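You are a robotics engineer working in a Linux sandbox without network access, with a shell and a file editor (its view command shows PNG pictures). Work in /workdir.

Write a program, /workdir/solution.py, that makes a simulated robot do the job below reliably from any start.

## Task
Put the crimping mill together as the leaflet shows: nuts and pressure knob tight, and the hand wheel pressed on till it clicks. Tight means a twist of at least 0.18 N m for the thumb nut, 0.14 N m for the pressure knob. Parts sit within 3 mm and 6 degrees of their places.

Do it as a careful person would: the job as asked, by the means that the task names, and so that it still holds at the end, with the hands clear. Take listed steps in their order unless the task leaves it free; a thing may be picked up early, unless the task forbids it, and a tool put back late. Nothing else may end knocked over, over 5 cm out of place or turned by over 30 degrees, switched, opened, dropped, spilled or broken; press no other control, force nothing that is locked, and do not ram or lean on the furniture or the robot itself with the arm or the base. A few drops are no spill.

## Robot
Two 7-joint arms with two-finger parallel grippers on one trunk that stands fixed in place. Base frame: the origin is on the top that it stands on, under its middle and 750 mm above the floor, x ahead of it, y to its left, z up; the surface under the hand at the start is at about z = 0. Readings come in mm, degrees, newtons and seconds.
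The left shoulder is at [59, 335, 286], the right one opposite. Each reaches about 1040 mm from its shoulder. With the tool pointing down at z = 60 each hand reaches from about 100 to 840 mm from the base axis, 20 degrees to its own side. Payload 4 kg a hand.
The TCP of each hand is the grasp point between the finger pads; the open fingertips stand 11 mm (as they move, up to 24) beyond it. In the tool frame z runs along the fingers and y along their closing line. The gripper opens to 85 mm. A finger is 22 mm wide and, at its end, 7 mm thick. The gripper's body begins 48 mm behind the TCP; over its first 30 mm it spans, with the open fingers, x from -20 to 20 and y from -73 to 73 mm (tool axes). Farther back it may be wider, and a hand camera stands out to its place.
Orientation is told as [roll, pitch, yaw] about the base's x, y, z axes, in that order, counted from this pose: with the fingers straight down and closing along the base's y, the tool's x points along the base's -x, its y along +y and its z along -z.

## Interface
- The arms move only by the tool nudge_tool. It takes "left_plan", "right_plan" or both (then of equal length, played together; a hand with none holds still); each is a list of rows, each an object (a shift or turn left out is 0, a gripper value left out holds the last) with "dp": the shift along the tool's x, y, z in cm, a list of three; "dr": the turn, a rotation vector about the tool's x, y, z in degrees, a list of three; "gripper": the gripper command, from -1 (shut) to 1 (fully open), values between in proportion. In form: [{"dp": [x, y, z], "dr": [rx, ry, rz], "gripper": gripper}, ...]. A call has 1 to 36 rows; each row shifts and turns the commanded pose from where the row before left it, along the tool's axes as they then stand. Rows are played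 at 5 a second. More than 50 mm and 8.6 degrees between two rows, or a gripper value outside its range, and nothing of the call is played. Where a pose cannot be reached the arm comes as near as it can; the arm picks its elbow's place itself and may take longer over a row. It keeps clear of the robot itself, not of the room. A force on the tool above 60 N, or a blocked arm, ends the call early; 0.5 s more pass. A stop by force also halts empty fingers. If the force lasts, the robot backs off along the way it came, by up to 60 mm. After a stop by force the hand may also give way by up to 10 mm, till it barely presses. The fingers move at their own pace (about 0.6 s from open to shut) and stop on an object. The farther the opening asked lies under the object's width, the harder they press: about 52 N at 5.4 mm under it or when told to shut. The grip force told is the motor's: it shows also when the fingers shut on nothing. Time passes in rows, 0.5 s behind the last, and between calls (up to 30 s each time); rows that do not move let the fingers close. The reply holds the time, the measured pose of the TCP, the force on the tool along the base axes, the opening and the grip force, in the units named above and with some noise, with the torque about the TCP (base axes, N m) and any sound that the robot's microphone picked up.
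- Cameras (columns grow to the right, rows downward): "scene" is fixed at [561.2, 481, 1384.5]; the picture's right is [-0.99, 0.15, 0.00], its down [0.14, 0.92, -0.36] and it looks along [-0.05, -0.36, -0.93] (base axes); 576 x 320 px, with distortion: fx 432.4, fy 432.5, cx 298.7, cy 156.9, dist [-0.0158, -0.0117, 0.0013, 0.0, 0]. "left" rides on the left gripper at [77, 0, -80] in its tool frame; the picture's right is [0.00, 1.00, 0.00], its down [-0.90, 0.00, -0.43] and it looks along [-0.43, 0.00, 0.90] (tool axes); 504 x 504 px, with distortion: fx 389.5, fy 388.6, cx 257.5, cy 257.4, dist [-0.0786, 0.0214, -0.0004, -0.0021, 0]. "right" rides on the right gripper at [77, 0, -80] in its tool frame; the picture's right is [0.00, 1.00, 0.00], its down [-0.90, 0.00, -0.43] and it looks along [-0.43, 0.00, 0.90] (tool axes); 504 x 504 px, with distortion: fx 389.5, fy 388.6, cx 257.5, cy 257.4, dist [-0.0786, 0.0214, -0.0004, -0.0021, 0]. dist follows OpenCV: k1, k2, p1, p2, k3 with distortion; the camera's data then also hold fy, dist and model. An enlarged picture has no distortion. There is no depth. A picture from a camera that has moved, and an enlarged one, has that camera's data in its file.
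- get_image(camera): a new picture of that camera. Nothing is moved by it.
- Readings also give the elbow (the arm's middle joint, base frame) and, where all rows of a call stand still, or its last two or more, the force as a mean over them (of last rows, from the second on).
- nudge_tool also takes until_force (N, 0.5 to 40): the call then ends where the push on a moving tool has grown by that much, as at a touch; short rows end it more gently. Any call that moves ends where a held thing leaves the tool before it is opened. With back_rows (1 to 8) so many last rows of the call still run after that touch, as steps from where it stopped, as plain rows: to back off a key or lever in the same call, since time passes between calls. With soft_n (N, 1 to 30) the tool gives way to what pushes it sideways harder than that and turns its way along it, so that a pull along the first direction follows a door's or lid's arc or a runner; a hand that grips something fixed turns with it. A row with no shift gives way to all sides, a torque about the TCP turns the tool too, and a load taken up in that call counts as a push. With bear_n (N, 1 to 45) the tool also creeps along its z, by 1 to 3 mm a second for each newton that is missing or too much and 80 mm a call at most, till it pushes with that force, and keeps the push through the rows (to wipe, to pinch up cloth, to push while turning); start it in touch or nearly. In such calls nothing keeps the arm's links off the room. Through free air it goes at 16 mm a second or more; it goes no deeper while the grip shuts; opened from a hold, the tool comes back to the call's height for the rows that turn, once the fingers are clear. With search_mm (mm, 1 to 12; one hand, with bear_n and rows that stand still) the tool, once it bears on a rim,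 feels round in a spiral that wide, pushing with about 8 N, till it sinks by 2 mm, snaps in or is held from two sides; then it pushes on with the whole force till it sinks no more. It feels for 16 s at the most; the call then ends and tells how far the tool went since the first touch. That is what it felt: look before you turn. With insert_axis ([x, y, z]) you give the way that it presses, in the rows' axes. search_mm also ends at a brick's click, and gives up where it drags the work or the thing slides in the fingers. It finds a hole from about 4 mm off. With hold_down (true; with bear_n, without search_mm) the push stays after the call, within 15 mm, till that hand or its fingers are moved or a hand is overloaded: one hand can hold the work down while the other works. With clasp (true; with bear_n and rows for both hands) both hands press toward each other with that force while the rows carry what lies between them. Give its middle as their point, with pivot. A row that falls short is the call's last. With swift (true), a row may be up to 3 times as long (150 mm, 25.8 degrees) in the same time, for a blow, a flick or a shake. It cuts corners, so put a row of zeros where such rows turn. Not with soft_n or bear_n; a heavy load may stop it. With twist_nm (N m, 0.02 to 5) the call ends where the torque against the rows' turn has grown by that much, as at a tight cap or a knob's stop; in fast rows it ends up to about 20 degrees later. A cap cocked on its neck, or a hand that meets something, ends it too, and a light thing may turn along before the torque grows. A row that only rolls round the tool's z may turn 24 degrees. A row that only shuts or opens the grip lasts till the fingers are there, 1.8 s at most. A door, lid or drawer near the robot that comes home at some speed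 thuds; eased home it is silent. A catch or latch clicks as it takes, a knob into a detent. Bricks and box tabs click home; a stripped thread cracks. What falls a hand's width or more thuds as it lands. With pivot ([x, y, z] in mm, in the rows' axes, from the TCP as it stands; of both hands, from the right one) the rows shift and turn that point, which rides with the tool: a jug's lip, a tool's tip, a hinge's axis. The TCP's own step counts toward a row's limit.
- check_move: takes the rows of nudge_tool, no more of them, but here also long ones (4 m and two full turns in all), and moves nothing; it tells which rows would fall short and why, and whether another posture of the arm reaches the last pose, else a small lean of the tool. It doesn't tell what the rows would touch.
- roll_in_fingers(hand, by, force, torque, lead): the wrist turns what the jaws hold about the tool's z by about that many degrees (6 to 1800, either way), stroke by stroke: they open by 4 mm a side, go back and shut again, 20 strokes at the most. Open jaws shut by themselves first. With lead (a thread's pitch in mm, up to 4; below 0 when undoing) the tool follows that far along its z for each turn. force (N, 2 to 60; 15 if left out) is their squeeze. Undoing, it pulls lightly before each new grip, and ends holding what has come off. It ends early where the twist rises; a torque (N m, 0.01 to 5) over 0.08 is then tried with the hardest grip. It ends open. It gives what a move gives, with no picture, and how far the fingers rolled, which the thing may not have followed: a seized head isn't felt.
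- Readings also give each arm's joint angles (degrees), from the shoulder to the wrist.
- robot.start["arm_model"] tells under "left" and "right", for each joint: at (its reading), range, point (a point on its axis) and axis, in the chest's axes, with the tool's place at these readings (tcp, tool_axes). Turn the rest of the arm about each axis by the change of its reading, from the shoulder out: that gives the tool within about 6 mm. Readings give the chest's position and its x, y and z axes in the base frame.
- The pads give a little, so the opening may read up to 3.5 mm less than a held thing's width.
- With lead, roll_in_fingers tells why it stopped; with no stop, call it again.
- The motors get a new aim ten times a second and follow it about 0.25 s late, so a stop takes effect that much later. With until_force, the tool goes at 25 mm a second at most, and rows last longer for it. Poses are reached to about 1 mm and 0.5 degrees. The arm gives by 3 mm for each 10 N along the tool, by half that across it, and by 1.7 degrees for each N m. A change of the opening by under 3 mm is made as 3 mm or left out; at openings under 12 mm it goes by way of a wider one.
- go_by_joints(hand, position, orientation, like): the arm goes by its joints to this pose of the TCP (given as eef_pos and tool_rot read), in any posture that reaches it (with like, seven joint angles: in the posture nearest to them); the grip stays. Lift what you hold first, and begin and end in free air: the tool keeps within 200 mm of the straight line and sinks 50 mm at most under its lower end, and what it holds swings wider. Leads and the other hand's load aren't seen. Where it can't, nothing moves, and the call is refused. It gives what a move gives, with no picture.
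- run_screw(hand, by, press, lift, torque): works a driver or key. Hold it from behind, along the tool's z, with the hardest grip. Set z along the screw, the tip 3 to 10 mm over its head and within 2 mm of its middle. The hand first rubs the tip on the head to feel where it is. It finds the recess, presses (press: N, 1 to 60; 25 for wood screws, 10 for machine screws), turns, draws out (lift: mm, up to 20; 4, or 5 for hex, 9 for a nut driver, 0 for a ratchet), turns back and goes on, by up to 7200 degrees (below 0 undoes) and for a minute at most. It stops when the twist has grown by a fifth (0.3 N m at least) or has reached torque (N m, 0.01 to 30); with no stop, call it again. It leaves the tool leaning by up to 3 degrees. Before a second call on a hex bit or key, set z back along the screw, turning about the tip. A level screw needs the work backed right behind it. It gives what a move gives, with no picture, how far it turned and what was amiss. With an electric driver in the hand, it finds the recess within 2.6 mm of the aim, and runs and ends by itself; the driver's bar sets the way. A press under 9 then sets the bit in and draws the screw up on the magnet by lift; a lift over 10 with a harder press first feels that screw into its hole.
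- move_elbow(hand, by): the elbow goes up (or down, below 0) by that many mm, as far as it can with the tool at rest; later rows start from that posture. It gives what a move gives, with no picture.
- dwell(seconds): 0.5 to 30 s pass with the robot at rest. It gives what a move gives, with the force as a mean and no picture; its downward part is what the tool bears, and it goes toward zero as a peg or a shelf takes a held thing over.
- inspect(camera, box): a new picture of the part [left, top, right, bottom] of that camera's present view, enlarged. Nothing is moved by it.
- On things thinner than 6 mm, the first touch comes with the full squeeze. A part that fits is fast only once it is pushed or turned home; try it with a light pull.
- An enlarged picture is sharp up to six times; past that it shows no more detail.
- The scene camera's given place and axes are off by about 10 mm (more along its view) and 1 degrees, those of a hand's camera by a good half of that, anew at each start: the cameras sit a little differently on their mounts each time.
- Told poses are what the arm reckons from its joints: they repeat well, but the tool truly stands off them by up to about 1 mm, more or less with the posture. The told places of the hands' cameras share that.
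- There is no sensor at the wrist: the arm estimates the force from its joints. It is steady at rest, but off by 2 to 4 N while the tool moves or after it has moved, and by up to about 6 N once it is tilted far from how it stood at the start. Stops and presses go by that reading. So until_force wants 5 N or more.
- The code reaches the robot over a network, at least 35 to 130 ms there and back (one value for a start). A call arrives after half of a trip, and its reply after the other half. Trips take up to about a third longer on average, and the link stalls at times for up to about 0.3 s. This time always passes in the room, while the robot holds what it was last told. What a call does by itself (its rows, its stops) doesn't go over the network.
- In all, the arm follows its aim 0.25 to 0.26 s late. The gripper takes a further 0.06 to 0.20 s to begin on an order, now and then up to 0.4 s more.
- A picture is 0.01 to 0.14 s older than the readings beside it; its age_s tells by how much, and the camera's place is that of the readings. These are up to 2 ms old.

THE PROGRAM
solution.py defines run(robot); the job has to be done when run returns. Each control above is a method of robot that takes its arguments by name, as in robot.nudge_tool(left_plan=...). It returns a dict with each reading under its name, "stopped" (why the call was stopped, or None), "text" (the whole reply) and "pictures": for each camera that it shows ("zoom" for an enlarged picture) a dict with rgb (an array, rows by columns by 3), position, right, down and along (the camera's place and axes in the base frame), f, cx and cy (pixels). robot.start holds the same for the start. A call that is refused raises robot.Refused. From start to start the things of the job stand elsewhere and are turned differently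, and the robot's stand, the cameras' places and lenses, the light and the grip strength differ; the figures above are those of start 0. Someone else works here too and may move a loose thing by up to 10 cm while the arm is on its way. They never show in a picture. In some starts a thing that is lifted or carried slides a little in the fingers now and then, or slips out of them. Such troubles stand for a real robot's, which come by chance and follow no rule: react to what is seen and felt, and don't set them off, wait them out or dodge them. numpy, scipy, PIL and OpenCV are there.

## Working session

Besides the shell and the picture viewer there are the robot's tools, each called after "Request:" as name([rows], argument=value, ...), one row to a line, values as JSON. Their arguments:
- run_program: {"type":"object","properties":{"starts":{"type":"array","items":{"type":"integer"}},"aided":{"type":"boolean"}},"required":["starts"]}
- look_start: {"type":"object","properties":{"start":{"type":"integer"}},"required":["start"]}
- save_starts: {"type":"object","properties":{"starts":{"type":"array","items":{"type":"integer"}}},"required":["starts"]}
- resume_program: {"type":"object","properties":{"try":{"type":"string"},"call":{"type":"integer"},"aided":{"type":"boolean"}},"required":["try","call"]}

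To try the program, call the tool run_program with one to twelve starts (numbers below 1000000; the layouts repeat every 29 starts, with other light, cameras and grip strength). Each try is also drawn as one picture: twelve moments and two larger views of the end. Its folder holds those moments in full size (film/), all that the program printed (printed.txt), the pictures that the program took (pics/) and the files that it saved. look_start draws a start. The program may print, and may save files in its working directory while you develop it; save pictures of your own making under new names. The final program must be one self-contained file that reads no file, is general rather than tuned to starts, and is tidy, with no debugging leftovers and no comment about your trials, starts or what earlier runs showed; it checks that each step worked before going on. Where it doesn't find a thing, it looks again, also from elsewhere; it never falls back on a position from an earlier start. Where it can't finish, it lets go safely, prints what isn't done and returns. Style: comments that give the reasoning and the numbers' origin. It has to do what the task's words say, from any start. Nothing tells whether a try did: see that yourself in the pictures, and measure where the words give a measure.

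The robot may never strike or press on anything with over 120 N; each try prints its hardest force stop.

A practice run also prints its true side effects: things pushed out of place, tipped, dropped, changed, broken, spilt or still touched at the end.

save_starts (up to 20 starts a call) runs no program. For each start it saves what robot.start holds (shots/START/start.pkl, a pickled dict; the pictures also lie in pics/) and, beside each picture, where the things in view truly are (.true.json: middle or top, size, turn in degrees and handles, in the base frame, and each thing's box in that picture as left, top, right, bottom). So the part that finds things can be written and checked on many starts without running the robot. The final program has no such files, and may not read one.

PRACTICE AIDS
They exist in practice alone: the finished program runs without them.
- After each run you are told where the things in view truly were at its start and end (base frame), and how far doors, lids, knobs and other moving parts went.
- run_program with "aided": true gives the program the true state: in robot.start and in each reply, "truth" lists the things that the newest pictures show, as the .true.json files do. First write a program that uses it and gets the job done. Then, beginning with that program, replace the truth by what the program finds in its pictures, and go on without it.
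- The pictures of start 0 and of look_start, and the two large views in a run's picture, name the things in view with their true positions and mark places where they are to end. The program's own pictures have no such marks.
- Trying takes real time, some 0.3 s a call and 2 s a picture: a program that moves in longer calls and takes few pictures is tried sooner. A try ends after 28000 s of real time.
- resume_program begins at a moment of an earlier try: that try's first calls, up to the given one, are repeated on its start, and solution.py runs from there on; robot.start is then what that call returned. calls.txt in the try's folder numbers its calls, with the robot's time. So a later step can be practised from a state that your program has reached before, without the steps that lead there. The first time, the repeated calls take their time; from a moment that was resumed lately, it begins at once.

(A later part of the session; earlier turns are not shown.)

View /workdir/start0/pics/000_scene.png

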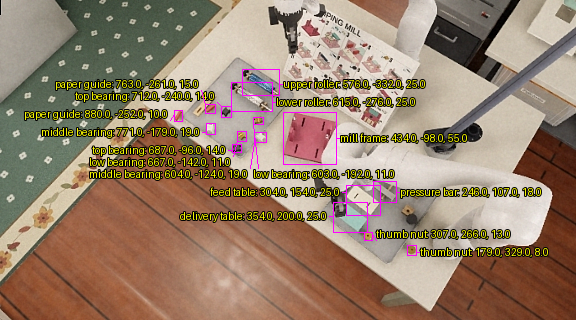

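View /workdir/dev/leaflet.png

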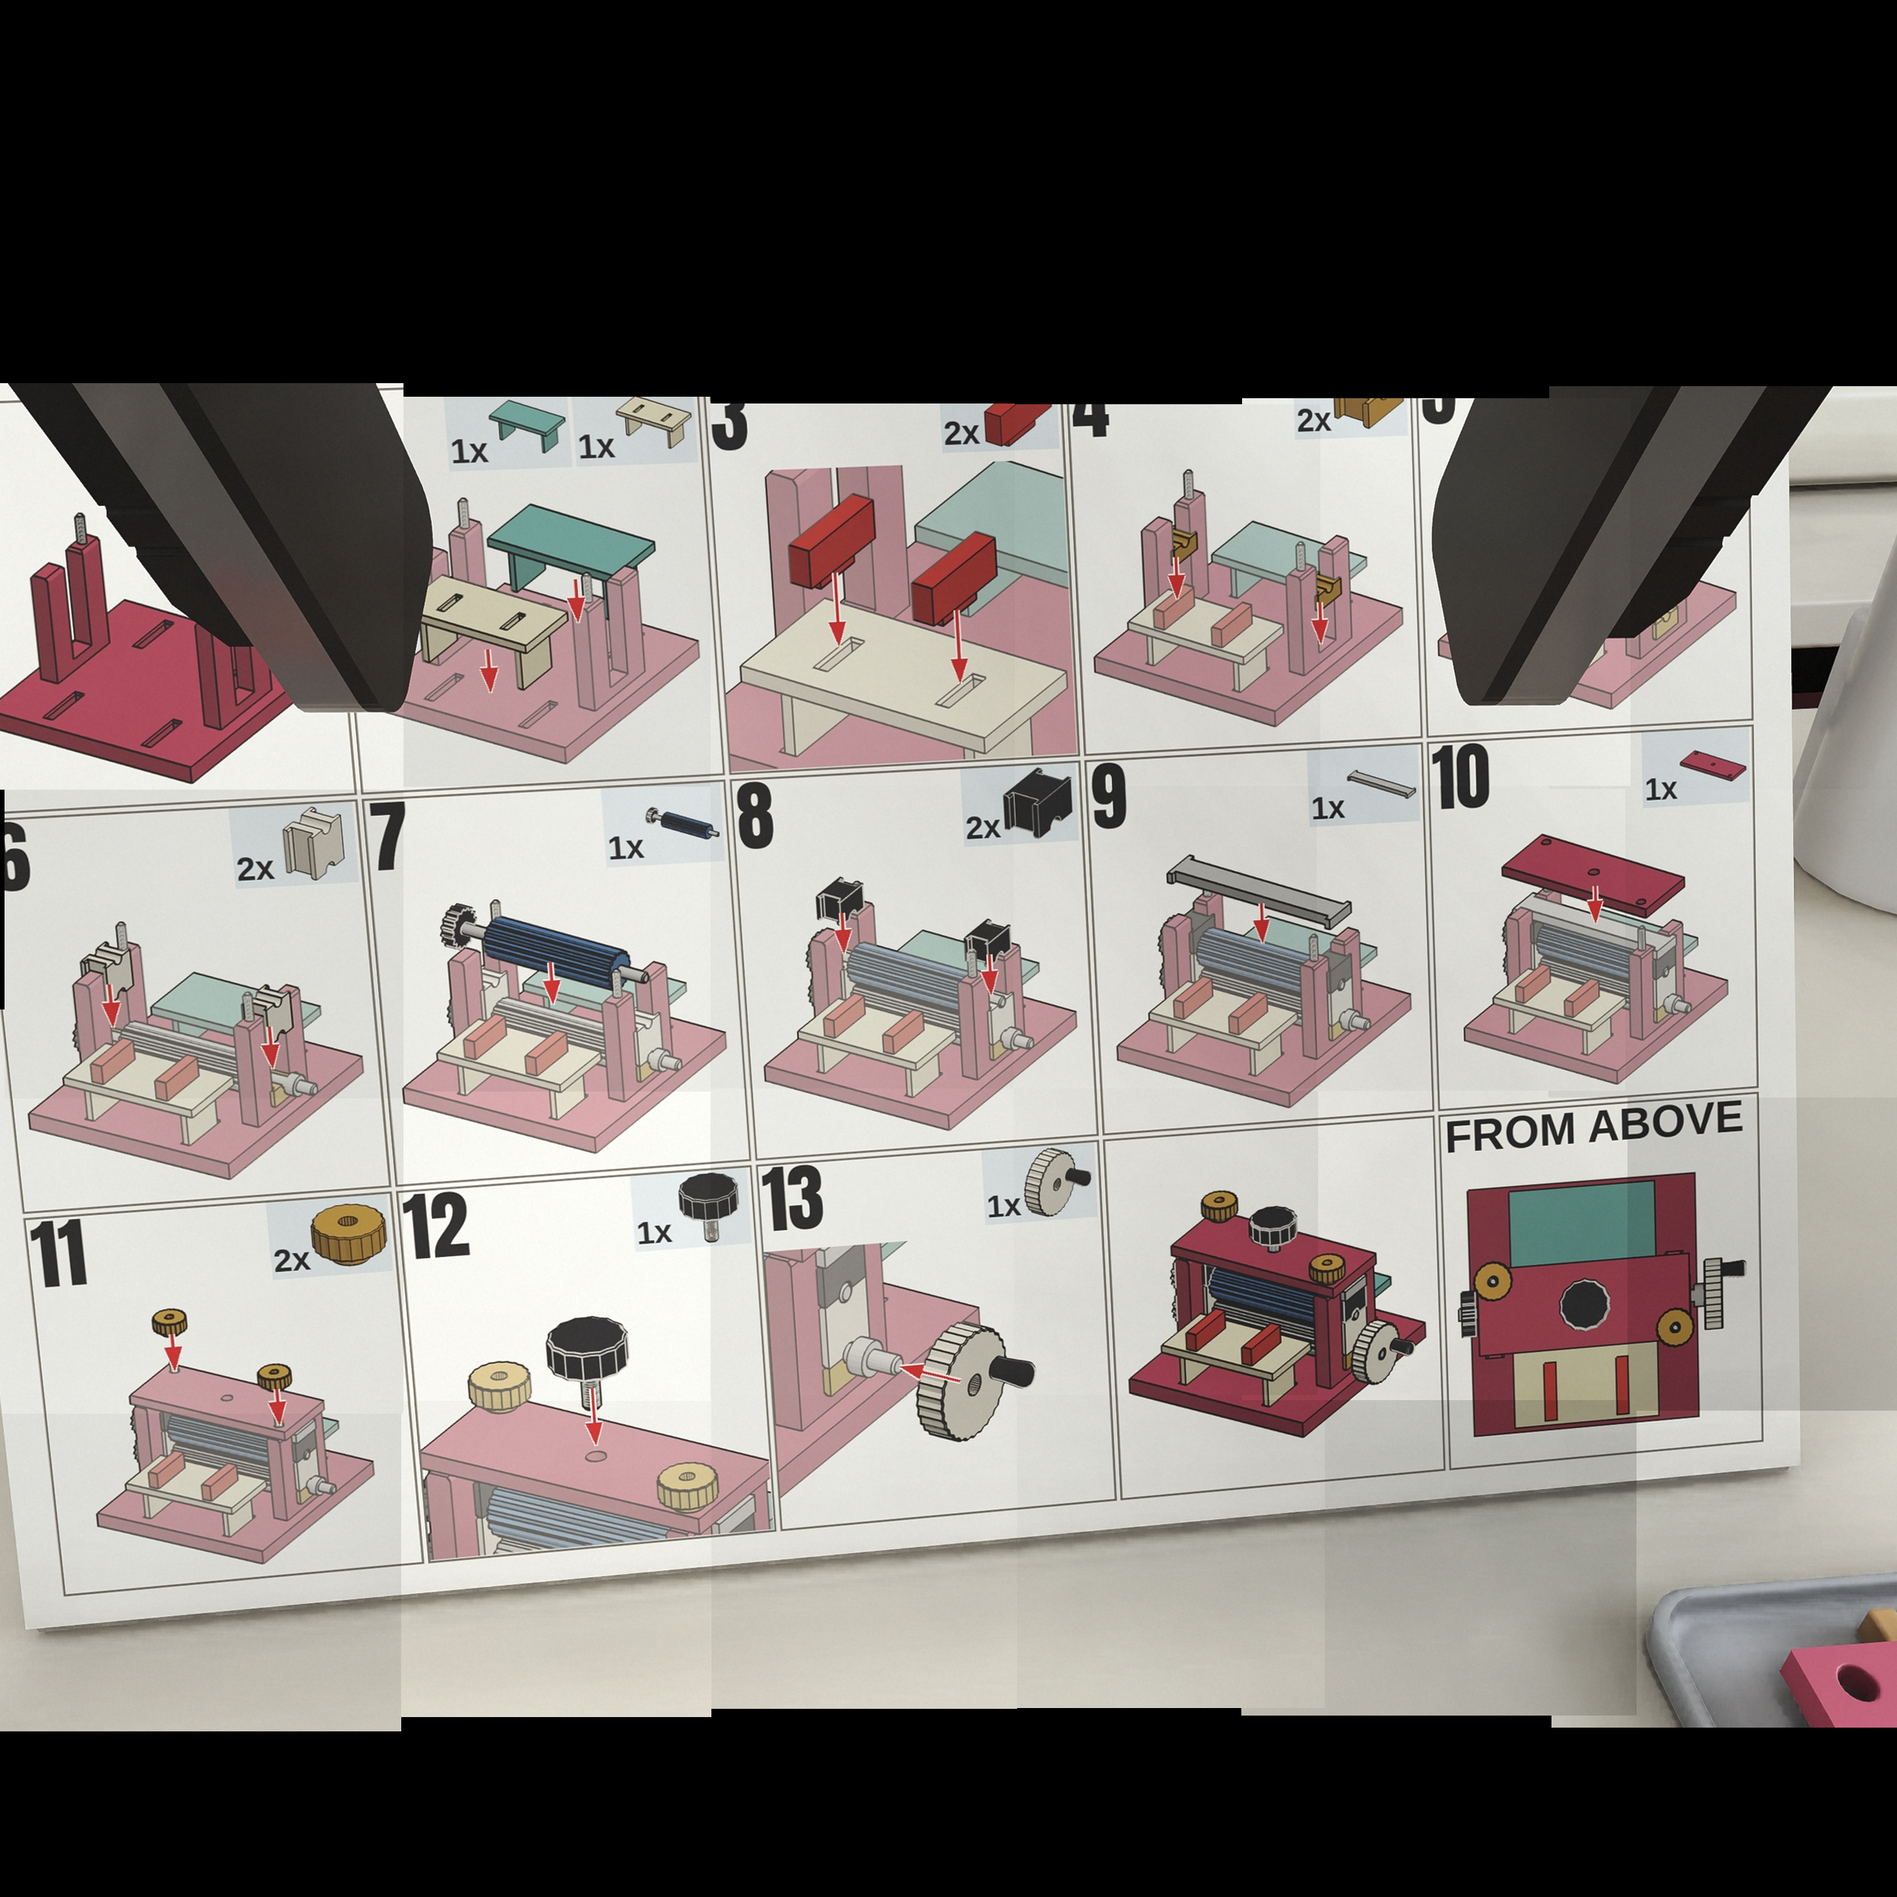

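```bash
cd /workdir/dev; cat t2.py; cat crops.py sheet.py; ls /tmp/det*.pkl; ls ../runs/026_start0 | head -30; sed -n 1,60p ../runs/026_start0/log.txt | cut -c1-260
```

```text
from dv import *
ORDER=[(DELIVERY,YOKE,FEED,BAR,WHEEL,KNOB,NUT),(UPPER,LOWER,GUIDE,LOW,TOP,MIDDLE)]
for n in map(int,sys.argv[1:]):
    S=pickle.load(open(f'../runs/026_start{n}/survey.pkl','rb')); out=[]; t0=time.time()
    for t in (0,1):
        if (n,t) in ((10,0),(15,0)): continue
        V=[sv(S,f'tray{t}{a}') for a in 'ab']; others=[(FRAME.shape,S['frame']),(STAND.shape,np.eye(4))]; T=S[f'T{t}']
        if n not in (1,10,13,19): others.append((LEAFLET.shape,S['leaflet']))
        for k in ORDER[t]:
            fl=lambda p: 5.0*(np.abs(carry(inverse(T),p)[:2])<(133,153)).all()
            R=sorted([read_part(V,k,p,fl(p),others) for p in likely_places(V,k,T[:3,3],250,others)],key=lambda e:-e[0])
            R=[r for r in R if r[1] is not None]; kept=[]
            for m,P in R:
                if all(np.linalg.norm(carry(P,k.middle)-carry(Q,k.middle))>k.radius for _,Q in kept): kept.append((m,P))
            for i,(m,P) in enumerate(kept):
                out.append((t,k.name,i>=len(k.seats),P,m))
                if i<len(k.seats): others.append((k.shape,P))
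    pickle.dump(out,open(f'/tmp/det{n}.pkl','wb')); print(n,'%.0fs'%(time.time()-t0),flush=True)
from dv import *
K={k.name:k for k in PARTS}
def crop(v,k,P,txt,size=130):
    m=carry(P,k.middle); u=v.project(m); h=k.radius*1.5*v.scale_at(m); s=size/(2*h)
    A=np.array([[s,0,size/2-s*u[0]],[0,s,size/2-s*u[1]]])
    im=cv2.warpAffine(v.rgb,A,(size,size),flags=cv2.INTER_CUBIC)
    for q in v.project(carry(P,v.edges_of(k.shape,P)[0]))[::2]:
        q=A@(*q,1); cv2.circle(im,(int(q[0]*16),int(q[1]*16)),9,(0,255,0),-1,cv2.LINE_AA,4)
    cv2.putText(im,txt,(2,11),0,.38,(255,255,0),1,cv2.LINE_AA); return im
import pickle,cv2,numpy as np,sys
def sheet(ims,cols,out='/tmp/a.png',scale=1):
    ims=[cv2.resize(i,None,fx=scale,fy=scale,interpolation=cv2.INTER_AREA) if scale!=1 else i for i in ims]
    h=max(i.shape[0] for i in ims); w=max(i.shape[1] for i in ims)
    rows=(len(ims)+cols-1)//cols
    S=np.zeros((rows*h,cols*w,3),np.uint8)
    for k,i in enumerate(ims): S[k//cols*h:k//cols*h+i.shape[0],k%cols*w:k%cols*w+i.shape[1]]=i
    cv2.imwrite(out,S[:,:,::-1])
/tmp/det0.pkl
/tmp/det1.pkl
/tmp/det10.pkl
/tmp/det13.pkl
/tmp/det15.pkl
/tmp/det19.pkl
/tmp/det2.pkl
/tmp/det21.pkl
/tmp/det24.pkl
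/tmp/det26.pkl
calls.txt
film
film.png
log.txt
pics
printed.txt
solution.py
survey.pkl
   #1 t=7.9 real=6.5 nudge_ l n=36  p=[284.4, 539.9, 341.1] r=[0.0, 0.0, -152.6] F=[0.8, -0.1, -1.1] M=[0.06, -0.06, 0.19] w=85.1 g=0.0  
   #2 t=9.5 real=1.8 nudge_ l n=5  p=[269.3, 580.3, 345.6] r=[0.1, 0.0, -130.0] F=[1.0, 0.4, -0.5] M=[0.02, 0.27, 0.24] w=85.1 g=0.1  
   #3 t=10.4 real=0.8 move_e l n=0 {'by': 300} p=[269.4, 580.2, 345.6] r=[0.1, 0.0, -130.1] F=[0.9, 0.2, -0.5] M=[0.05, 0.25, 0.23] w=85.1 g=0.0  ['left hand out of reach, approached as far as the arm can: row 1']
   #4 t=18.4 real=6.3 nudge_ r n=36  p=[294.2, -541.6, 346.8] r=[0.0, 0.0, 159.4] F=[-0.7, -0.1, 1.7] M=[-0.04, 0.01, 0.16] w=85.1 g=0.1  
   #5 t=20.2 real=1.8 nudge_ r n=6  p=[268.8, -580.5, 346.3] r=[-0.1, 0.0, 129.8] F=[0.3, -0.5, 0.8] M=[-0.01, 0.26, 0.02] w=85.1 g=0.0  
   #6 t=21.1 real=0.7 move_e r n=0 {'by': 300} p=[268.9, -580.3, 346.2] r=[-0.1, 0.0, 129.9] F=[0.3, -0.4, 0.8] M=[-0.04, 0.25, 0.0] w=85.1 g=0.1  ['right hand out of reach, approached as far as the arm can: row 1']
   #7 t=None real=0.6 get_im r n=0 {'camera': 'scene'} p=None r=None F=None M=None w=None g=None  ['taken']
   #8 t=26.5 real=3.8 nudge_ r n=17  p=[399.4, -54.3, 310.1] r=[3.0, 29.8, 140.7] F=[-0.3, -0.8, 0.0] M=[-0.04, -0.05, 0.05] w=85.1 g=0.0  
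   #10 t=31.4 real=3.9 nudge_ r n=18  p=[348.2, -106.3, 339.4] r=[18.4, 24.4, -95.8] F=[0.0, 1.0, -0.3] M=[-0.18, 0.12, 0.04] w=85.1 g=0.0  
   #12 t=34.2 real=2.1 nudge_ r n=8  p=[372.2, 50.5, 307.4] r=[8.7, -12.5, -80.9] F=[-0.3, -0.4, 1.1] M=[-0.07, -0.04, -0.05] w=85.1 g=0.1  
   #14 t=38.1 real=2.9 nudge_ r n=15  p=[528.9, -206.3, 316.8] r=[-28.4, 9.8, -162.4] F=[-0.9, -0.5, 1.0] M=[-0.3, 0.03, -0.13] w=85.1 g=0.2  
   #16 t=42.7 real=3.6 nudge_ r n=19  p=[422.5, -186.6, 337.4] r=[-0.1, -0.2, 80.3] F=[0.6, -0.5, 0.4] M=[0.05, 0.11, -0.04] w=85.1 g=0.0  
calib right [0.78 0.85 0.42 0.8 ] [ 2.88 -1.51  0.78 -0.26  0.52 -0.04  2.85  6.07 -0.79 -0.06 -0.   -0.05] 0.28366420046767193
calib right [0.78 0.85 0.8  0.8 ] [ 2.85 -1.68  0.78 -0.27  0.52 -0.03  0.06  0.05  0.   -0.06  0.01 -0.01] 0.3257315290962146
calib right [0.78 0.85 0.8  0.79] [ 2.85 -1.67  0.77 -0.27  0.52 -0.03 -0.    0.    0.   -0.06  0.01  0.  ] 0.32665513098909965
   #18 t=48.4 real=4.2 nudge_ r n=15  p=[285.8, -283.1, 475.1] r=[0.0, 14.9, 179.9] F=[-0.1, 1.5, -0.5] M=[-0.36, 0.14, -0.12] w=85.1 g=0.0  
   #20 t=52.7 real=3.2 nudge_ r n=16  p=[426.4, -147.3, 226.3] r=[5.6, 29.5, -78.7] F=[-0.8, -1.4, 1.3] M=[-0.14, -0.12, -0.07] w=85.1 g=0.1  
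   #22 t=55.5 real=2.1 nudge_ r n=9  p=[411.6, -16.8, 213.0] r=[-7.8, -13.2, -59.0] F=[0.3, -1.1, 0.6] M=[0.12, -0.04, 0.05] w=85.1 g=0.0  
   #24 t=59.1 real=2.6 nudge_ r n=14  p=[528.3, -130.8, 203.1] r=[-29.9, -2.6, -139.2] F=[-1.5, 0.2, 1.8] M=[-0.43, -0.21, -0.11] w=85.1 g=0.1  
   #26 t=63.9 real=3.8 nudge_ r n=19  p=[328.3, -59.8, 194.2] r=[26.7, -14.5, -63.5] F=[1.1, -1.4, -0.6] M=[0.21, 0.19, 0.29] w=85.1 g=0.0  
   #28 t=67.7 real=2.8 nudge_ r n=15  p=[411.6, -20.2, 213.8] r=[27.8, 12.0, -157.0] F=[0.5, -1.1, 0.5] M=[-0.11, 0.07, -0.03] w=85.1 g=0.2  
   #30 t=71.7 real=2.8 nudge_ r n=16  p=[441.6, -140.3, 228.8] r=[-0.1, -0.1, 100.0] F=[0.4, 0.5, 1.5] M=[-0.17, 0.15, 0.0] w=85.1 g=0.1  
calib right [0.79 0.69 0.51 0.86 0.78 0.83] [ 2.88 -1.69  0.69 -0.27  0.57  0.02  0.07 -0.16  0.05 -0.04 -0.01 -0.06] 0.4925493812563402
calib right [0.79 0.84 0.81 0.86 0.78 0.83] [ 3.04 -1.73  0.72 -0.27  0.54  0.01 -0.09  0.02 -0.07 -0.05 -0.02  0.03] 0.3291480672388915
calib right [0.79 0.84 0.81 0.86 0.4  0.83] [ 3.13 -1.7   0.65 -0.27  0.52  0.03 -0.    0.03  0.05 -0.04 -0.02 -0.02] 0.3397774155566604
   #32 t=78.5 real=4.8 nudge_ r n=17  p=[269.0, -578.8, 345.8] r=[-0.2, 0.0, 129.6] F=[-0.3, 0.0, -0.5] M=[-0.04, 0.06, 0.03] w=85.1 g=0.0  
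   #33 t=86.3 real=5.5 nudge_ l n=35  p=[394.1, -114.0, 228.8] r=[0.3, 0.2, 20.2] F=[-0.3, -0.2, 0.3] M=[0.18, -0.01, 0.01] w=85.1 g=0.0  
   #35 t=89.8 real=2.8 nudge_ l n=13  p=[505.2, -77.3, 218.7] r=[25.0, 17.0, 103.8] F=[1.5, -1.5, -0.9] M=[0.12, 0.0, 0.05] w=85.1 g=0.0  
   #37 t=92.6 real=2.2 nudge_ l n=10  p=[353.5, -141.4, 209.6] r=[-29.8, 5.3, 98.6] F=[-0.2, -0.7, -0.2] M=[-0.07, 0.16, -0.02] w=85.1 g=0.1  
   #39 t=97.1 real=3.3 nudge_ l n=18  p=[475.0, 0.6, 198.7] r=[28.9, -10.0, -162.6] F=[-0.5, -0.8, -0.7] M=[0.1, -0.33, 0.0] w=85.1 g=0.1  
   #41 t=99.7 real=2.0 nudge_ l n=9  p=[384.9, -99.6, 227.6] r=[0.3, 30.2, -180.0] F=[-2.0, 0.7, -0.8] M=[-0.09, -0.19, -0.09] w=85.1 g=0.1  
   #43 t=104.4 real=3.6 nudge_ l n=19  p=[485.1, 3.5, 193.6] r=[-25.3, -16.8, -76.2] F=[2.3, -0.8, -1.3] M=[0.21, 0.1, 0.02] w=85.1 g=0.0  
calib left [0.89 0.85 0.87 0.4  0.81 0.81] [-10.29  -1.85   4.4   -0.54   0.65  -0.24   0.66  -1.4   -0.03  -0.08  -0.04   0.02] 0.5475055838243824
calib left [0.89 0.85 0.87 0.81 0.81 0.81] [-10.28  -1.81   4.44  -0.54   0.66  -0.24  -0.01  -0.01  -0.09  -0.08  -0.04  -0.  ] 0.5316950232598677
calib left [0.89 0.85 0.87 0.81 0.81 0.81] [-10.28  -1.82   4.45  -0.54   0.66  -0.24  -0.    -0.    -0.    -0.08  -0.04   0.  ] 0.531181733612385
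   #45 t=111.2 real=4.9 nudge_ l n=15  p=[185.3, 112.0, 361.6] r=[-2.9, 30.2, -140.9] F=[-0.7, 0.6, 0.2] M=[-0.03, 0.06, -0.04] w=85.1 g=0.2  
   #50 t=114.2 real=1.9 nudge_ l n=7  p=[195.7, 254.8, 302.9] r=[13.0, 7.3, -119.0] F=[-1.3, -0.4, 0.7] M=[0.04, -0.12, 0.15] w=85.1 g=0.1  
   #55 t=118.4 real=2.9 nudge_ l n=14  p=[269.4, 580.2, 346.1] r=[0.0, 0.1, -130.0] F=[0.3, -1.0, -1.2] M=[0.31, 0.16, 0.12] w=85.1 g=0.1  
   #56 t=122.8 real=3.6 nudge_ r n=17  p=[632.9, -220.4, 310.1] r=[3.0, 29.8, 141.0] F=[-1.2, 0.0, 0.2] M=[-0.18, -0.19, 0.1] w=85.1 g=0.1  
   #61 t=125.4 real=1.6 nudge_ r n=6  p=[641.1, -360.4, 301.7] r=[-13.1, 7.6, 119.1] F=[-0.6, 2.0, 0.9] M=[-0.31, 0.09, -0.06] w=85.1 g=0.1  
```

```bash
cd /workdir/runs; for r in 016 017 019; do echo "=== $r"; awk '/^def run\(robot\)/{p=1} p' ${r}_start3/solution.py | cut -c1-220; cat ${r}_start3/printed.txt | cut -c1-330 | head -40; done
```

```text
=== 016
def run(robot):
    job = load_state(robot, "/workdir/runs/015_start3/state_339.pkl")
    for h in job.hands: h.aim = h.pose
    try:
        thing = next(t for t in job.parts if t.kind is NUT and t.seat is None)
        plan = job.plan(thing); job.make_way_for(plan.hand); job.examine(thing, plan)
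        plan = job.plan(thing, [plan.hand]); h = plan.hand
        job.take(thing, plan); job.line_up(plan)
        def tell(tag, r=None):
            T = inverse(job.frame.pose) @ h.pose @ h.load_pose
            _print(tag, "nut", T[:3, 3].round(2), "j7", h.reading("joint angles")[6], "F", h.reading("wrist_force"), "M", h.reading("moment"), "w", h.opening,
                   [l for l in r["text"].split("\n") if not l.startswith(("left_", "right_", "chest", "time_s"))] if r else "")
        tell("lined")
        save_state(job, "lined"); pickle.dump((h.side, h.load_pose, job.parts.index(thing)), open("load.pkl", "wb"))
        h.glide(job.tool_for(h, plan.seat, NUT.entry - 8), 2, until_force=6); tell("touch")
        tell("bear", h.nudge([{}] * 4, bear_n=6))
        for k in range(3):
            tell("roll", h.nudge([{"dr": [0, 0, 20]}] * 3, bear_n=6))
    except Exception:
        print(traceback.format_exc()); _print(traceback.format_exc()[-600:])
lined nut [-59.63  19.54 115.8 ] j7 0.5 F [-0.6  1.2 -1.7] M [-0.21 -0.17  0.14] w 23.9 
touch nut [-59.95  20.05 107.1 ] j7 0.6 F [-0.1  1.4 -1.2] M [-0.25 -0.03 -0.01] w 23.9 
bear nut [-60.19  19.76 103.1 ] j7 0.5 F [-1.1  1.6  5. ] M [-0.05  0.05  0.19] w 23.5 ["left joints allow a turn about the tool's z of: [190.0, -190.0]"]
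roll nut [-60.45  19.92 102.6 ] j7 55.9 F [-1.5  1.9  4.4] M [-0.1  -0.11  0.17] w 23.5 ["left joints allow a turn about the tool's z of: [130.0, -250.0]"]
roll nut [-60.2   19.89 102.42] j7 112.0 F [-0.6  2.3  5.1] M [-0.24 -0.08  0.12] w 23.5 ["left joints allow a turn about the tool's z of: [70.0, -310.0]"]
roll nut [-60.22  20.27 102.22] j7 168.1 F [1.1 0.  5.1] M [-0.06 -0.31  0.16] w 23.5 ["left joints allow a turn about the tool's z of: [10.0, -360.0]"]
=== 017
def run(robot):
    job = load_state(robot, glob.glob("/workdir/runs/016_start3/state_*.pkl")[0])
    for h in job.hands: h.aim = h.pose
    side, lp, n = pickle.load(open("/workdir/runs/016_start3/load.pkl", "rb"))
    h = job.hands[0]; h.load, h.load_pose = job.parts[n], lp
    try:
        def tell(tag, r=None):
            T = inverse(job.frame.pose) @ h.pose @ h.load_pose
            _print(tag, "t", h.link.readings["time_s"], "nut", T[:3, 3].round(2), "j7", h.reading("joint angles")[6], "F", h.reading("wrist_force"), "M", h.reading("moment"), "w", h.opening,
                   [l for l in r["text"].split("\n") if not l.startswith(("left_", "right_", "chest", "time_s"))] if r else "", [k for k in r if not k.startswith(("left_", "right_"))] if r else "")
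        tell("start")
        for k in range(5):
            r = job.link.call("roll_in_fingers", hand=side, by=540, force=15, torque=0.25, lead=1.0)
            tell("roll", r)
            if r["stopped"]: break
        h.aim = h.pose
        h.open_to(60); h.glide(shift(0, 0, 40) @ h.pose)
        v = h.look(carry(job.frame.pose, (-60, 20, 100)), 70)
        cv2.imwrite("nut.png", v.rgb[:, :, ::-1])
    except Exception:
        print(traceback.format_exc()); _print(traceback.format_exc()[-600:])
start t 487.8 nut [-60.27  20.14 102.22] j7 168.1 F [1.1 0.  5.1] M [-0.06 -0.31  0.16] w 23.5  
roll t 541.2 nut [-59.82  20.18 100.9 ] j7 -0.2 F [ 0.1  1.2 -0.3] M [-0.23 -0.04  0.28] w 35.7 ['fingers rolled: 540.0', 'strokes: 5'] ['stopped', 'text', 'time_s', 'chest position', 'chest axes', 'fingers rolled', 'strokes', 'pictures']
roll t 587.1 nut [-59.8   19.86  99.9 ] j7 0.0 F [ 1.   0.  -0.6] M [0.03 0.17 0.1 ] w 35.7 ['fingers rolled: 540.0', 'strokes: 5'] ['stopped', 'text', 'time_s', 'chest position', 'chest axes', 'fingers rolled', 'strokes', 'pictures']
roll t 632.9 nut [-59.82  20.23  98.51] j7 0.3 F [1.9 1.1 1.3] M [-0.03  0.14  0.16] w 35.7 ['fingers rolled: 540.0', 'strokes: 5'] ['stopped', 'text', 'time_s', 'chest position', 'chest axes', 'fingers rolled', 'strokes', 'pictures']
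roll t 671.0 nut [-59.65  20.18  97.51] j7 11.7 F [ 0.7  0.9 -0.7] M [-0.18  0.05  0.14] w 35.7 ['fingers rolled: 364.0', 'strokes: 5', 'stopped: the twist at the wrist rose to the torque asked for'] ['stopped', 'text', 'time_s', 'chest position', 'chest axes', 'fingers rolled', 'strokes', 'pictures']
=== 019
def run(robot):
    job = load_state(robot, "/workdir/runs/016_start3/state_355.pkl")
    _N["call"] = 379
    for h in job.hands: h.aim = h.pose
    side, lp, n = pickle.load(open("/workdir/runs/016_start3/load.pkl", "rb"))
    job.parts[n].seat = NUT.seats[1]; job.move_frame(job.frame.pose)
    h = job.hands[0]; h.glide(shift(0, 0, 40) @ h.pose); h.open_to(85)
    try:
      for kind in (NUT, KNOB):
        thing = next(t for t in job.parts if t.kind is kind and t.seat is None)
        plan = job.plan(thing); job.make_way_for(plan.hand); job.examine(thing, plan)
        plan = job.plan(thing, [plan.hand]); h = plan.hand
        job.take(thing, plan); job.line_up(plan)
        def tell(tag, r=None):
            T = inverse(job.frame.pose) @ h.pose @ h.load_pose
            _print(tag, h.link.readings["time_s"], T[:3, 3].round(1), "j7", h.reading("joint angles")[6], "F", h.reading("wrist_force"), "Mz", h.reading("moment")[2], "w", h.opening, h.reading("grip_force"),
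                   [l[:50] for l in r["text"].split("\n") if not l.startswith(("left", "right", "chest", "time_s"))] if r else "")
        tell("lined")
        h.glide(job.tool_for(h, plan.seat, 0), 2, until_force=6); tell("touch")
        h.glide(job.tool_for(h, plan.seat, 0), 2, until_force=6); tell("touch")
        width = h.opening
        def roll(by): 
            n = int(np.ceil(abs(by) / 23.9)); return [{"dr": [0, 0, by / n]}] * n
        pos = lambda: h.outward * h.reading("joint angles")[6]
        tell("back", h.nudge(roll(-155 - pos()), bear_n=5))
        for k in range(13):
            r = h.nudge([{"gripper": (width - 1.5) / 42.5 - 1}] * (k > 0) + roll(315), bear_n=4, twist_nm=0.25); tell("fwd", r)
            if r["stopped"]: break
            h.nudge([{"gripper": (width + 10) / 42.5 - 1}] + roll(-155 - pos()))
        tell("fin", job.link.call("roll_in_fingers", hand=h.side, by=200, force=20, torque=0.4, lead=1.0))
        h.aim = h.pose; h.load = None; thing.seat = plan.seat; job.move_frame(job.frame.pose)
        h.glide(shift(0, 0, 45) @ h.pose); job.confirm(thing, plan)
        save_state(job, "done")
    except Exception:
        print(traceback.format_exc()); _print(traceback.format_exc()[-600:])
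lined 713.8 [ 59.4 -20.5 114.7] j7 4.8 F [ 1.   0.6 -1. ] Mz 0.22 w 23.5 50.8 
touch 716.8 [ 60.  -19.9 103.7] j7 4.8 F [ 1.2 -0.3 -0.2] Mz 0.19 w 23.5 50.8 
touch 718.1 [ 60.  -19.9 103.7] j7 4.8 F [ 1.3 -0.2 -0.2] Mz 0.18 w 23.5 50.6 
back 722.8 [ 60.7 -19.3  98. ] j7 -145.6 F [0.4 1.4 3.6] Mz -0.03 w 25.6 50.7 []
fwd 731.6 [ 59.7 -19.   96.2] j7 149.9 F [1.1 1.9 3.7] Mz 0.14 w 25.6 50.6 []
fwd 746.5 [ 59.3 -21.1  92.3] j7 11.6 F [1.5 0.7 1.4] Mz 0.1 w 23.5 18.2 ['stopped in row 8 (left hand): the torque grew by t']
fin 765.4 [ 59.3 -20.7  91.5] j7 28.6 F [0.4 1.4 0.2] Mz 0.13 w 35.3 0.1 ['fingers rolled: 200.0', 'strokes: 3']
lined 787.5 [  0.   -0.4 102.8] j7 108.0 F [ 0.6  0.5 -2.2] Mz 0.23 w 33.6 50.3 
touch 790.1 [-0.5  0.9 93.7] j7 107.6 F [ 0.2  0.3 -0.5] Mz 0.09 w 33.6 50.4 
touch 791.7 [-0.5  0.9 93.7] j7 107.5 F [ 0.8  0.3 -0.6] Mz 0.18 w 33.6 50.3 
back 799.1 [-0.   1.3 96.1] j7 -135.1 F [1.4 1.2 4.6] Mz -0.42 w 33.2 48.6 []
fwd 807.9 [ 0.2  1.7 95.3] j7 154.9 F [2.2 0.9 4. ] Mz 0.16 w 33.2 48.7 []
fwd 816.9 [-1.7  1.7 87.5] j7 -69.1 F [-0.1  0.7  2.7] Mz 0.18 w 33.6 5.6 ['stopped in row 4 (left hand): the held thing left ']
fin 826.4 [ 0.4  0.4 86.7] j7 105.7 F [ 1.9 -0.4  0.8] Mz 0.13 w 48.7 0.1 ['fingers rolled: 200.0', 'strokes: 2']
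```

```bash
cd /workdir/runs; grep -E "fit[0-9]+ |seated|lowered|cost" 015_start3/log.txt | cut -c1-130 | head -120; stat -c '%y %n' 026_start*/survey.pkl 026_start0/solution.py 025_start29/log.txt | cut -c12-19,36-
```

```text
      fit1 frame sup=0.44 n=876 moved=[-3.73 -1.7  -4.96 -0.33 -0.69 -0.22]
      fit2 frame sup=0.90 n=1125 moved=[-0.64 -0.96 -7.27 -0.59  0.06 -0.41]
      fit3 frame sup=0.85 n=1185 moved=[-5.21  0.07 -6.06  0.41  0.41 -0.56]
      fit4 frame sup=0.90 n=1128 moved=[-1.55  3.04 -6.05 -0.44  0.29 -0.17]
      fit5 frame sup=0.85 n=940 moved=[ 0.12  4.84 -5.29  0.27  0.29 -0.03]
      fit6 frame sup=0.87 n=1038 moved=[ 1.06 -0.27 -6.98  0.35 -0.43 -0.25]
      fit7 frame sup=0.82 n=868 moved=[-0.45 -0.04  0.25  0.04  0.05 -0.04]
      fit8 frame sup=0.90 n=1125 moved=[-0.15  0.   -0.24 -0.04 -0.01  0.  ]
      fit9 frame sup=0.85 n=1185 moved=[-0.38 -0.12  0.12  0.09 -0.02 -0.03]
      fit10 frame sup=0.91 n=1128 moved=[-0.2   0.13  0.07 -0.04 -0.05  0.01]
      fit11 frame sup=0.85 n=933 moved=[ 0.06  0.15 -0.09 -0.02 -0.04  0.01]
      fit12 frame sup=0.87 n=1038 moved=[ 0.05 -0.13 -0.08 -0.02 -0.03  0.04]
      fit13 frame sup=0.85 n=1064 moved=[-0.98 -5.76  0.39 -0.48  0.25 -0.59]
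      fit14 frame sup=0.91 n=1129 moved=[ 0.62 -5.58 -1.01 -0.53  0.32 -0.34]
      fit15 frame sup=0.83 n=1121 moved=[ 2.46  2.17  2.87  0.35 -0.21 -0.39]
      fit16 frame sup=0.87 n=963 moved=[ 5.13 -1.97 -0.21 -0.3  -0.04 -0.6 ]
      fit17 frame sup=0.84 n=916 moved=[ 3.54  1.9   2.08  0.11  0.04 -0.6 ]
      fit18 frame sup=0.90 n=1129 moved=[-2.88  2.68  0.29  0.31  0.32 -0.4 ]
      fit19 frame sup=0.84 n=1001 moved=[ 0.06 -0.11  0.02 -0.16  0.04 -0.02]
      fit20 frame sup=0.90 n=1129 moved=[ 0.06  0.2   0.13 -0.07  0.14  0.01]
      fit21 frame sup=0.83 n=1121 moved=[-0.06 -0.26  0.07 -0.08  0.02 -0.01]
      fit22 frame sup=0.87 n=963 moved=[ 0.02 -0.01 -0.05 -0.1   0.15  0.01]
      fit23 frame sup=0.84 n=916 moved=[ 0.02 -0.    0.06 -0.09  0.13  0.04]
      fit24 frame sup=0.90 n=1129 moved=[-0.07  0.24 -0.3  -0.1   0.07 -0.02]
      fit25 feed table sup=0.78 n=401 moved=[ 0.17  0.52  0.78  0.13 -0.14 -0.08]
feed table left cost 0.01 drop 0.0 tilt 0 lean 0 hold 1.0
      fit26 feed table sup=0.94 n=372 moved=[ 0.29 -0.18  0.12 -0.14 -0.02 -0.16]
      fit27 frame sup=0.88 n=569 moved=[ 0.31  0.23  0.12 -0.1   0.05 -0.06]
      fit28 feed table sup=0.93 n=372 moved=[ 0.04  0.04  0.01  0.02 -0.04 -0.01]
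      fit29 frame sup=0.88 n=541 moved=[-0.08  0.28  0.16  0.02  0.02  0.01]
lowered feed table None 0.37 [-0.2 -0.2  0. ]
      fit30 frame sup=0.90 n=697 moved=[ 0.12 -0.14 -0.07 -0.02 -0.05 -0.  ]
      fit31 feed table sup=0.92 n=454 moved=[ 0.03 -0.25  0.28  0.14 -0.12 -0.02]
seated feed table 0.92 454 [ 0.03 -0.25  0.28  0.14 -0.12 -0.02]
      fit32 delivery table sup=0.91 n=240 moved=[ 0.04  0.69 -0.04  0.15  0.16 -0.07]
delivery table left cost 1.39 drop 0.0 tilt 10 lean 10 hold 1.0
      fit33 delivery table sup=0.89 n=238 moved=[ 0.37 -0.08  0.35 -0.1  -0.34 -0.11]
      fit34 frame sup=0.92 n=618 moved=[-0.39  0.11  0.23 -0.    0.04  0.06]
      fit35 delivery table sup=0.89 n=230 moved=[-0.04  0.05  0.03  0.09  0.06 -0.03]
      fit36 frame sup=0.91 n=536 moved=[-0.27 -0.16 -0.08 -0.01  0.02 -0.04]
lowered delivery table None -0.18 [-0.2  1.1 -0.3]
      fit37 frame sup=0.93 n=678 moved=[ 0.24  0.41  0.1   0.04  0.01 -0.  ]
      fit38 delivery table sup=0.97 n=288 moved=[ 0.   -0.28 -0.49 -0.06 -0.    0.02]
seated delivery table 0.97 288 [ 0.   -0.28 -0.49 -0.06 -0.    0.02]
      fit39 paper guide sup=0.93 n=280 moved=[-0.21  0.83 -0.33 -0.02 -0.64 -0.34]
paper guide right cost 1.0 drop 0.0 tilt 1 lean 0 hold 0.76
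      fit40 paper guide sup=0.78 n=125 moved=[-0.12 -0.3  -0.76 -0.42  0.39 -0.06]
      fit41 frame sup=0.88 n=425 moved=[-0.55  0.24 -0.49  0.03 -0.09  0.18]
      fit42 paper guide sup=0.80 n=128 moved=[ 0.03  0.04  0.01  0.12 -0.11  0.11]
      fit43 frame sup=0.88 n=422 moved=[ 0.13  0.18 -0.13  0.02  0.02 -0.01]
      fit44 paper guide sup=0.76 n=126 moved=[-0.01 -0.01 -0.   -0.03  0.06 -0.03]
      fit45 frame sup=0.88 n=410 moved=[-0.14 -0.23 -0.14 -0.02 -0.    0.  ]
lowered paper guide None -0.23 [ 0.9 -0.4 -0.6]
      fit46 frame sup=0.89 n=478 moved=[-0.08  0.23  0.08 -0.   -0.01 -0.01]
      fit47 paper guide sup=0.94 n=230 moved=[ 0.5   0.08 -1.15 -0.92 -0.71 -0.09]
seated paper guide 0.94 230 [ 0.5   0.08 -1.15 -0.92 -0.71 -0.09]
      fit48 paper guide sup=0.73 n=273 moved=[-0.46 -0.63  1.37  1.05  0.01  0.35]
paper guide right cost 0.09 drop 1.7 tilt 1 lean 0 hold 1.0
      fit49 paper guide sup=0.67 n=238 moved=[ 0.13 -0.06 -0.12 -0.36 -1.31  0.44]
      fit50 frame sup=0.90 n=405 moved=[ 0.08 -0.12  0.18 -0.   -0.02  0.03]
      fit51 paper guide sup=0.59 n=237 moved=[-0.36  0.1  -0.27  0.01  2.41  0.06]
      fit52 frame sup=0.91 n=385 moved=[-0.11  0.13  0.09  0.06 -0.    0.02]
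      fit53 paper guide sup=0.70 n=238 moved=[ 0.33 -0.11  0.29 -0.   -2.26 -0.06]
      fit54 frame sup=0.90 n=385 moved=[ 0.11  0.02 -0.19 -0.03 -0.02  0.02]
      fit55 paper guide sup=0.68 n=238 moved=[-0.    0.01 -0.01 -0.02 -0.11  0.02]
      fit56 frame sup=0.89 n=379 moved=[ 0.14 -0.09  0.02 -0.01  0.03 -0.05]
lowered paper guide None -0.03 [ 1.1 -1.1  0.4]
      fit57 frame sup=0.91 n=461 moved=[-0.08 -0.    0.01  0.02  0.02 -0.02]
      fit58 paper guide sup=0.92 n=208 moved=[ 0.32  0.58 -0.41 -0.35  1.38 -0.54]
seated paper guide 0.92 208 [ 0.32  0.58 -0.41 -0.35  1.38 -0.54]
      fit59 low bearing sup=0.77 n=304 moved=[-0.83  0.23  1.02  0.    0.09  0.  ]
low bearing right cost 0.46 drop 15.1 tilt 0 lean 0 hold 1.0
      fit60 low bearing sup=0.98 n=279 moved=[ 0.12 -0.04 -0.01  0.12 -0.23 -0.08]
      fit61 frame sup=0.90 n=442 moved=[-0.11  0.21  0.12  0.02  0.01  0.03]
      fit62 low bearing sup=0.96 n=268 moved=[-0.02 -0.01 -0.   -0.13  0.05 -0.05]
      fit63 frame sup=0.90 n=430 moved=[-0.02  0.01 -0.01 -0.01  0.03  0.02]
lowered low bearing None 0.77 [ 0.9 -0.3  0.8]
      fit64 frame sup=0.90 n=617 moved=[ 0.26 -0.23 -0.1  -0.01 -0.04 -0.06]
      fit65 low bearing sup=0.78 n=112 moved=[ 0.21 -0.11  1.09  0.08  0.    0.49]
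seated low bearing 0.78 112 [ 0.21 -0.11  1.09  0.08  0.    0.49]
      fit66 low bearing sup=0.96 n=293 moved=[0.76 1.15 0.22 0.07 0.14 0.09]
low bearing right cost 2.2 drop 9.3 tilt 0 lean 0 hold 0.52
      fit67 low bearing sup=0.96 n=285 moved=[-0.1   0.06  0.2  -0.09  0.01  0.02]
      fit68 frame sup=0.92 n=507 moved=[-0.36  0.05  0.04  0.02  0.01  0.04]
      fit69 low bearing sup=0.96 n=286 moved=[ 0.02 -0.   -0.    0.06  0.02 -0.03]
      fit70 frame sup=0.90 n=499 moved=[ 0.02  0.07  0.09 -0.03  0.01  0.  ]
lowered low bearing None -0.23 [ 2.6  1.2 -0.7]
      fit71 frame sup=0.94 n=671 moved=[ 0.22 -0.03  0.11  0.02 -0.03 -0.02]
      fit72 low bearing sup=0.84 n=110 moved=[ 0.17 -0.02  0.21  0.12 -0.03 -0.05]
seated low bearing 0.84 110 [ 0.17 -0.02  0.21  0.12 -0.03 -0.05]
      fit73 lower roller sup=0.83 n=514 moved=[ 1.43 -0.03 -1.01 -0.01 -0.44  0.08]
lower roller right cost 0.33 drop 10.0 tilt 0 lean 0 hold 1.0
      fit74 lower roller sup=0.72 n=502 moved=[0.09 0.06 1.02 0.   0.61 0.01]
      fit75 frame sup=0.94 n=507 moved=[-0.04  0.14 -0.34 -0.03 -0.    0.07]
      fit76 lower roller sup=0.73 n=507 moved=[ 0.02 -0.06  0.3  -0.    0.22  0.01]
      fit77 frame sup=0.91 n=508 moved=[-0.13 -0.09  0.21  0.01 -0.01 -0.02]
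lowered lower roller None -0.11 [ 0.1 -0.1 -2.7]
      fit78 frame sup=0.89 n=942 moved=[ 0.33  0.02 -0.08 -0.    0.01 -0.02]
      fit79 lower roller sup=0.84 n=600 moved=[-0.43 -0.61 -0.97  0.    0.35  0.01]
seated lower roller 0.84 600 [-0.43 -0.61 -0.97  0.    0.35  0.01]
      fit80 middle bearing sup=0.84 n=406 moved=[-0.54 -0.19 -0.21 -0.09 -0.    0.16]
middle bearing right cost 0.89 drop 3.0 tilt 10 lean 10 hold 1.0
      fit81 middle bearing sup=0.83 n=378 moved=[ 0.08  0.01  0.    0.13 -0.07 -0.22]
      fit82 frame sup=0.89 n=453 moved=[-0.13 -0.18  0.08  0.05 -0.   -0.03]
      fit83 middle bearing sup=0.83 n=378 moved=[ 0.01 -0.   -0.01  0.02  0.02  0.06]
      fit84 frame sup=0.88 n=419 moved=[-0.11  0.11 -0.24  0.01 -0.02 -0.  ]
lowered middle bearing None 0.67 [ 2.3 -2.4 -0.6]
      fit85 frame sup=0.93 n=619 moved=[-0.06 -0.02  0.33  0.01  0.02  0.04]
      fit86 middle bearing sup=0.93 n=254 moved=[ 0.01  0.01  0.49  0.05 -0.03  0.01]
seated middle bearing 0.93 254 [ 0.01  0.01  0.49  0.05 -0.03  0.01]
      fit87 middle bearing sup=0.88 n=340 moved=[-0.56  0.04 -0.73 -0.08 -0.14  0.48]
middle bearing right cost 0.1 drop 3.0 tilt 0 lean 0 hold 1.0
      fit88 middle bearing sup=0.91 n=392 moved=[ 0.08 -0.03  0.19  0.15  0.35  0.01]
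      fit89 frame sup=0.97 n=449 moved=[ 0.01 -0.08 -0.05 -0.01  0.02 -0.04]
      fit90 middle bearing sup=0.92 n=392 moved=[ 0.   -0.01  0.03  0.04 -0.    0.02]
      fit91 frame sup=0.91 n=427 moved=[-0.1   0.12 -0.12 -0.02  0.02  0.02]
lowered middle bearing None 0.13 [ 2.6 -1.6  0.5]
      fit92 frame sup=0.90 n=632 moved=[ 0.13 -0.14  0.02  0.   -0.05 -0.  ]
      fit93 middle bearing sup=0.92 n=286 moved=[ 0.09  0.17 -0.09  0.14  0.07 -0.09]
seated middle bearing 0.92 286 [ 0.09  0.17 -0.09  0.14  0.07 -0.09]
05:16:35 026_start0/survey.pkl
05:16:36 026_start1/survey.pkl
05:16:39 026_start10/survey.pkl
05:16:40 026_start13/survey.pkl
05:16:41 026_start15/survey.pkl
05:11:15 026_start18/survey.pkl
05:16:42 026_start19/survey.pkl
05:16:38 026_start2/survey.pkl
05:16:42 026_start21/survey.pkl
05:16:43 026_start24/survey.pkl
05:16:44 026_start26/survey.pkl
05:09:47 026_start4/survey.pkl
05:09:07 026_start0/solution.py
04:11:36 025_start29/log.txt
```

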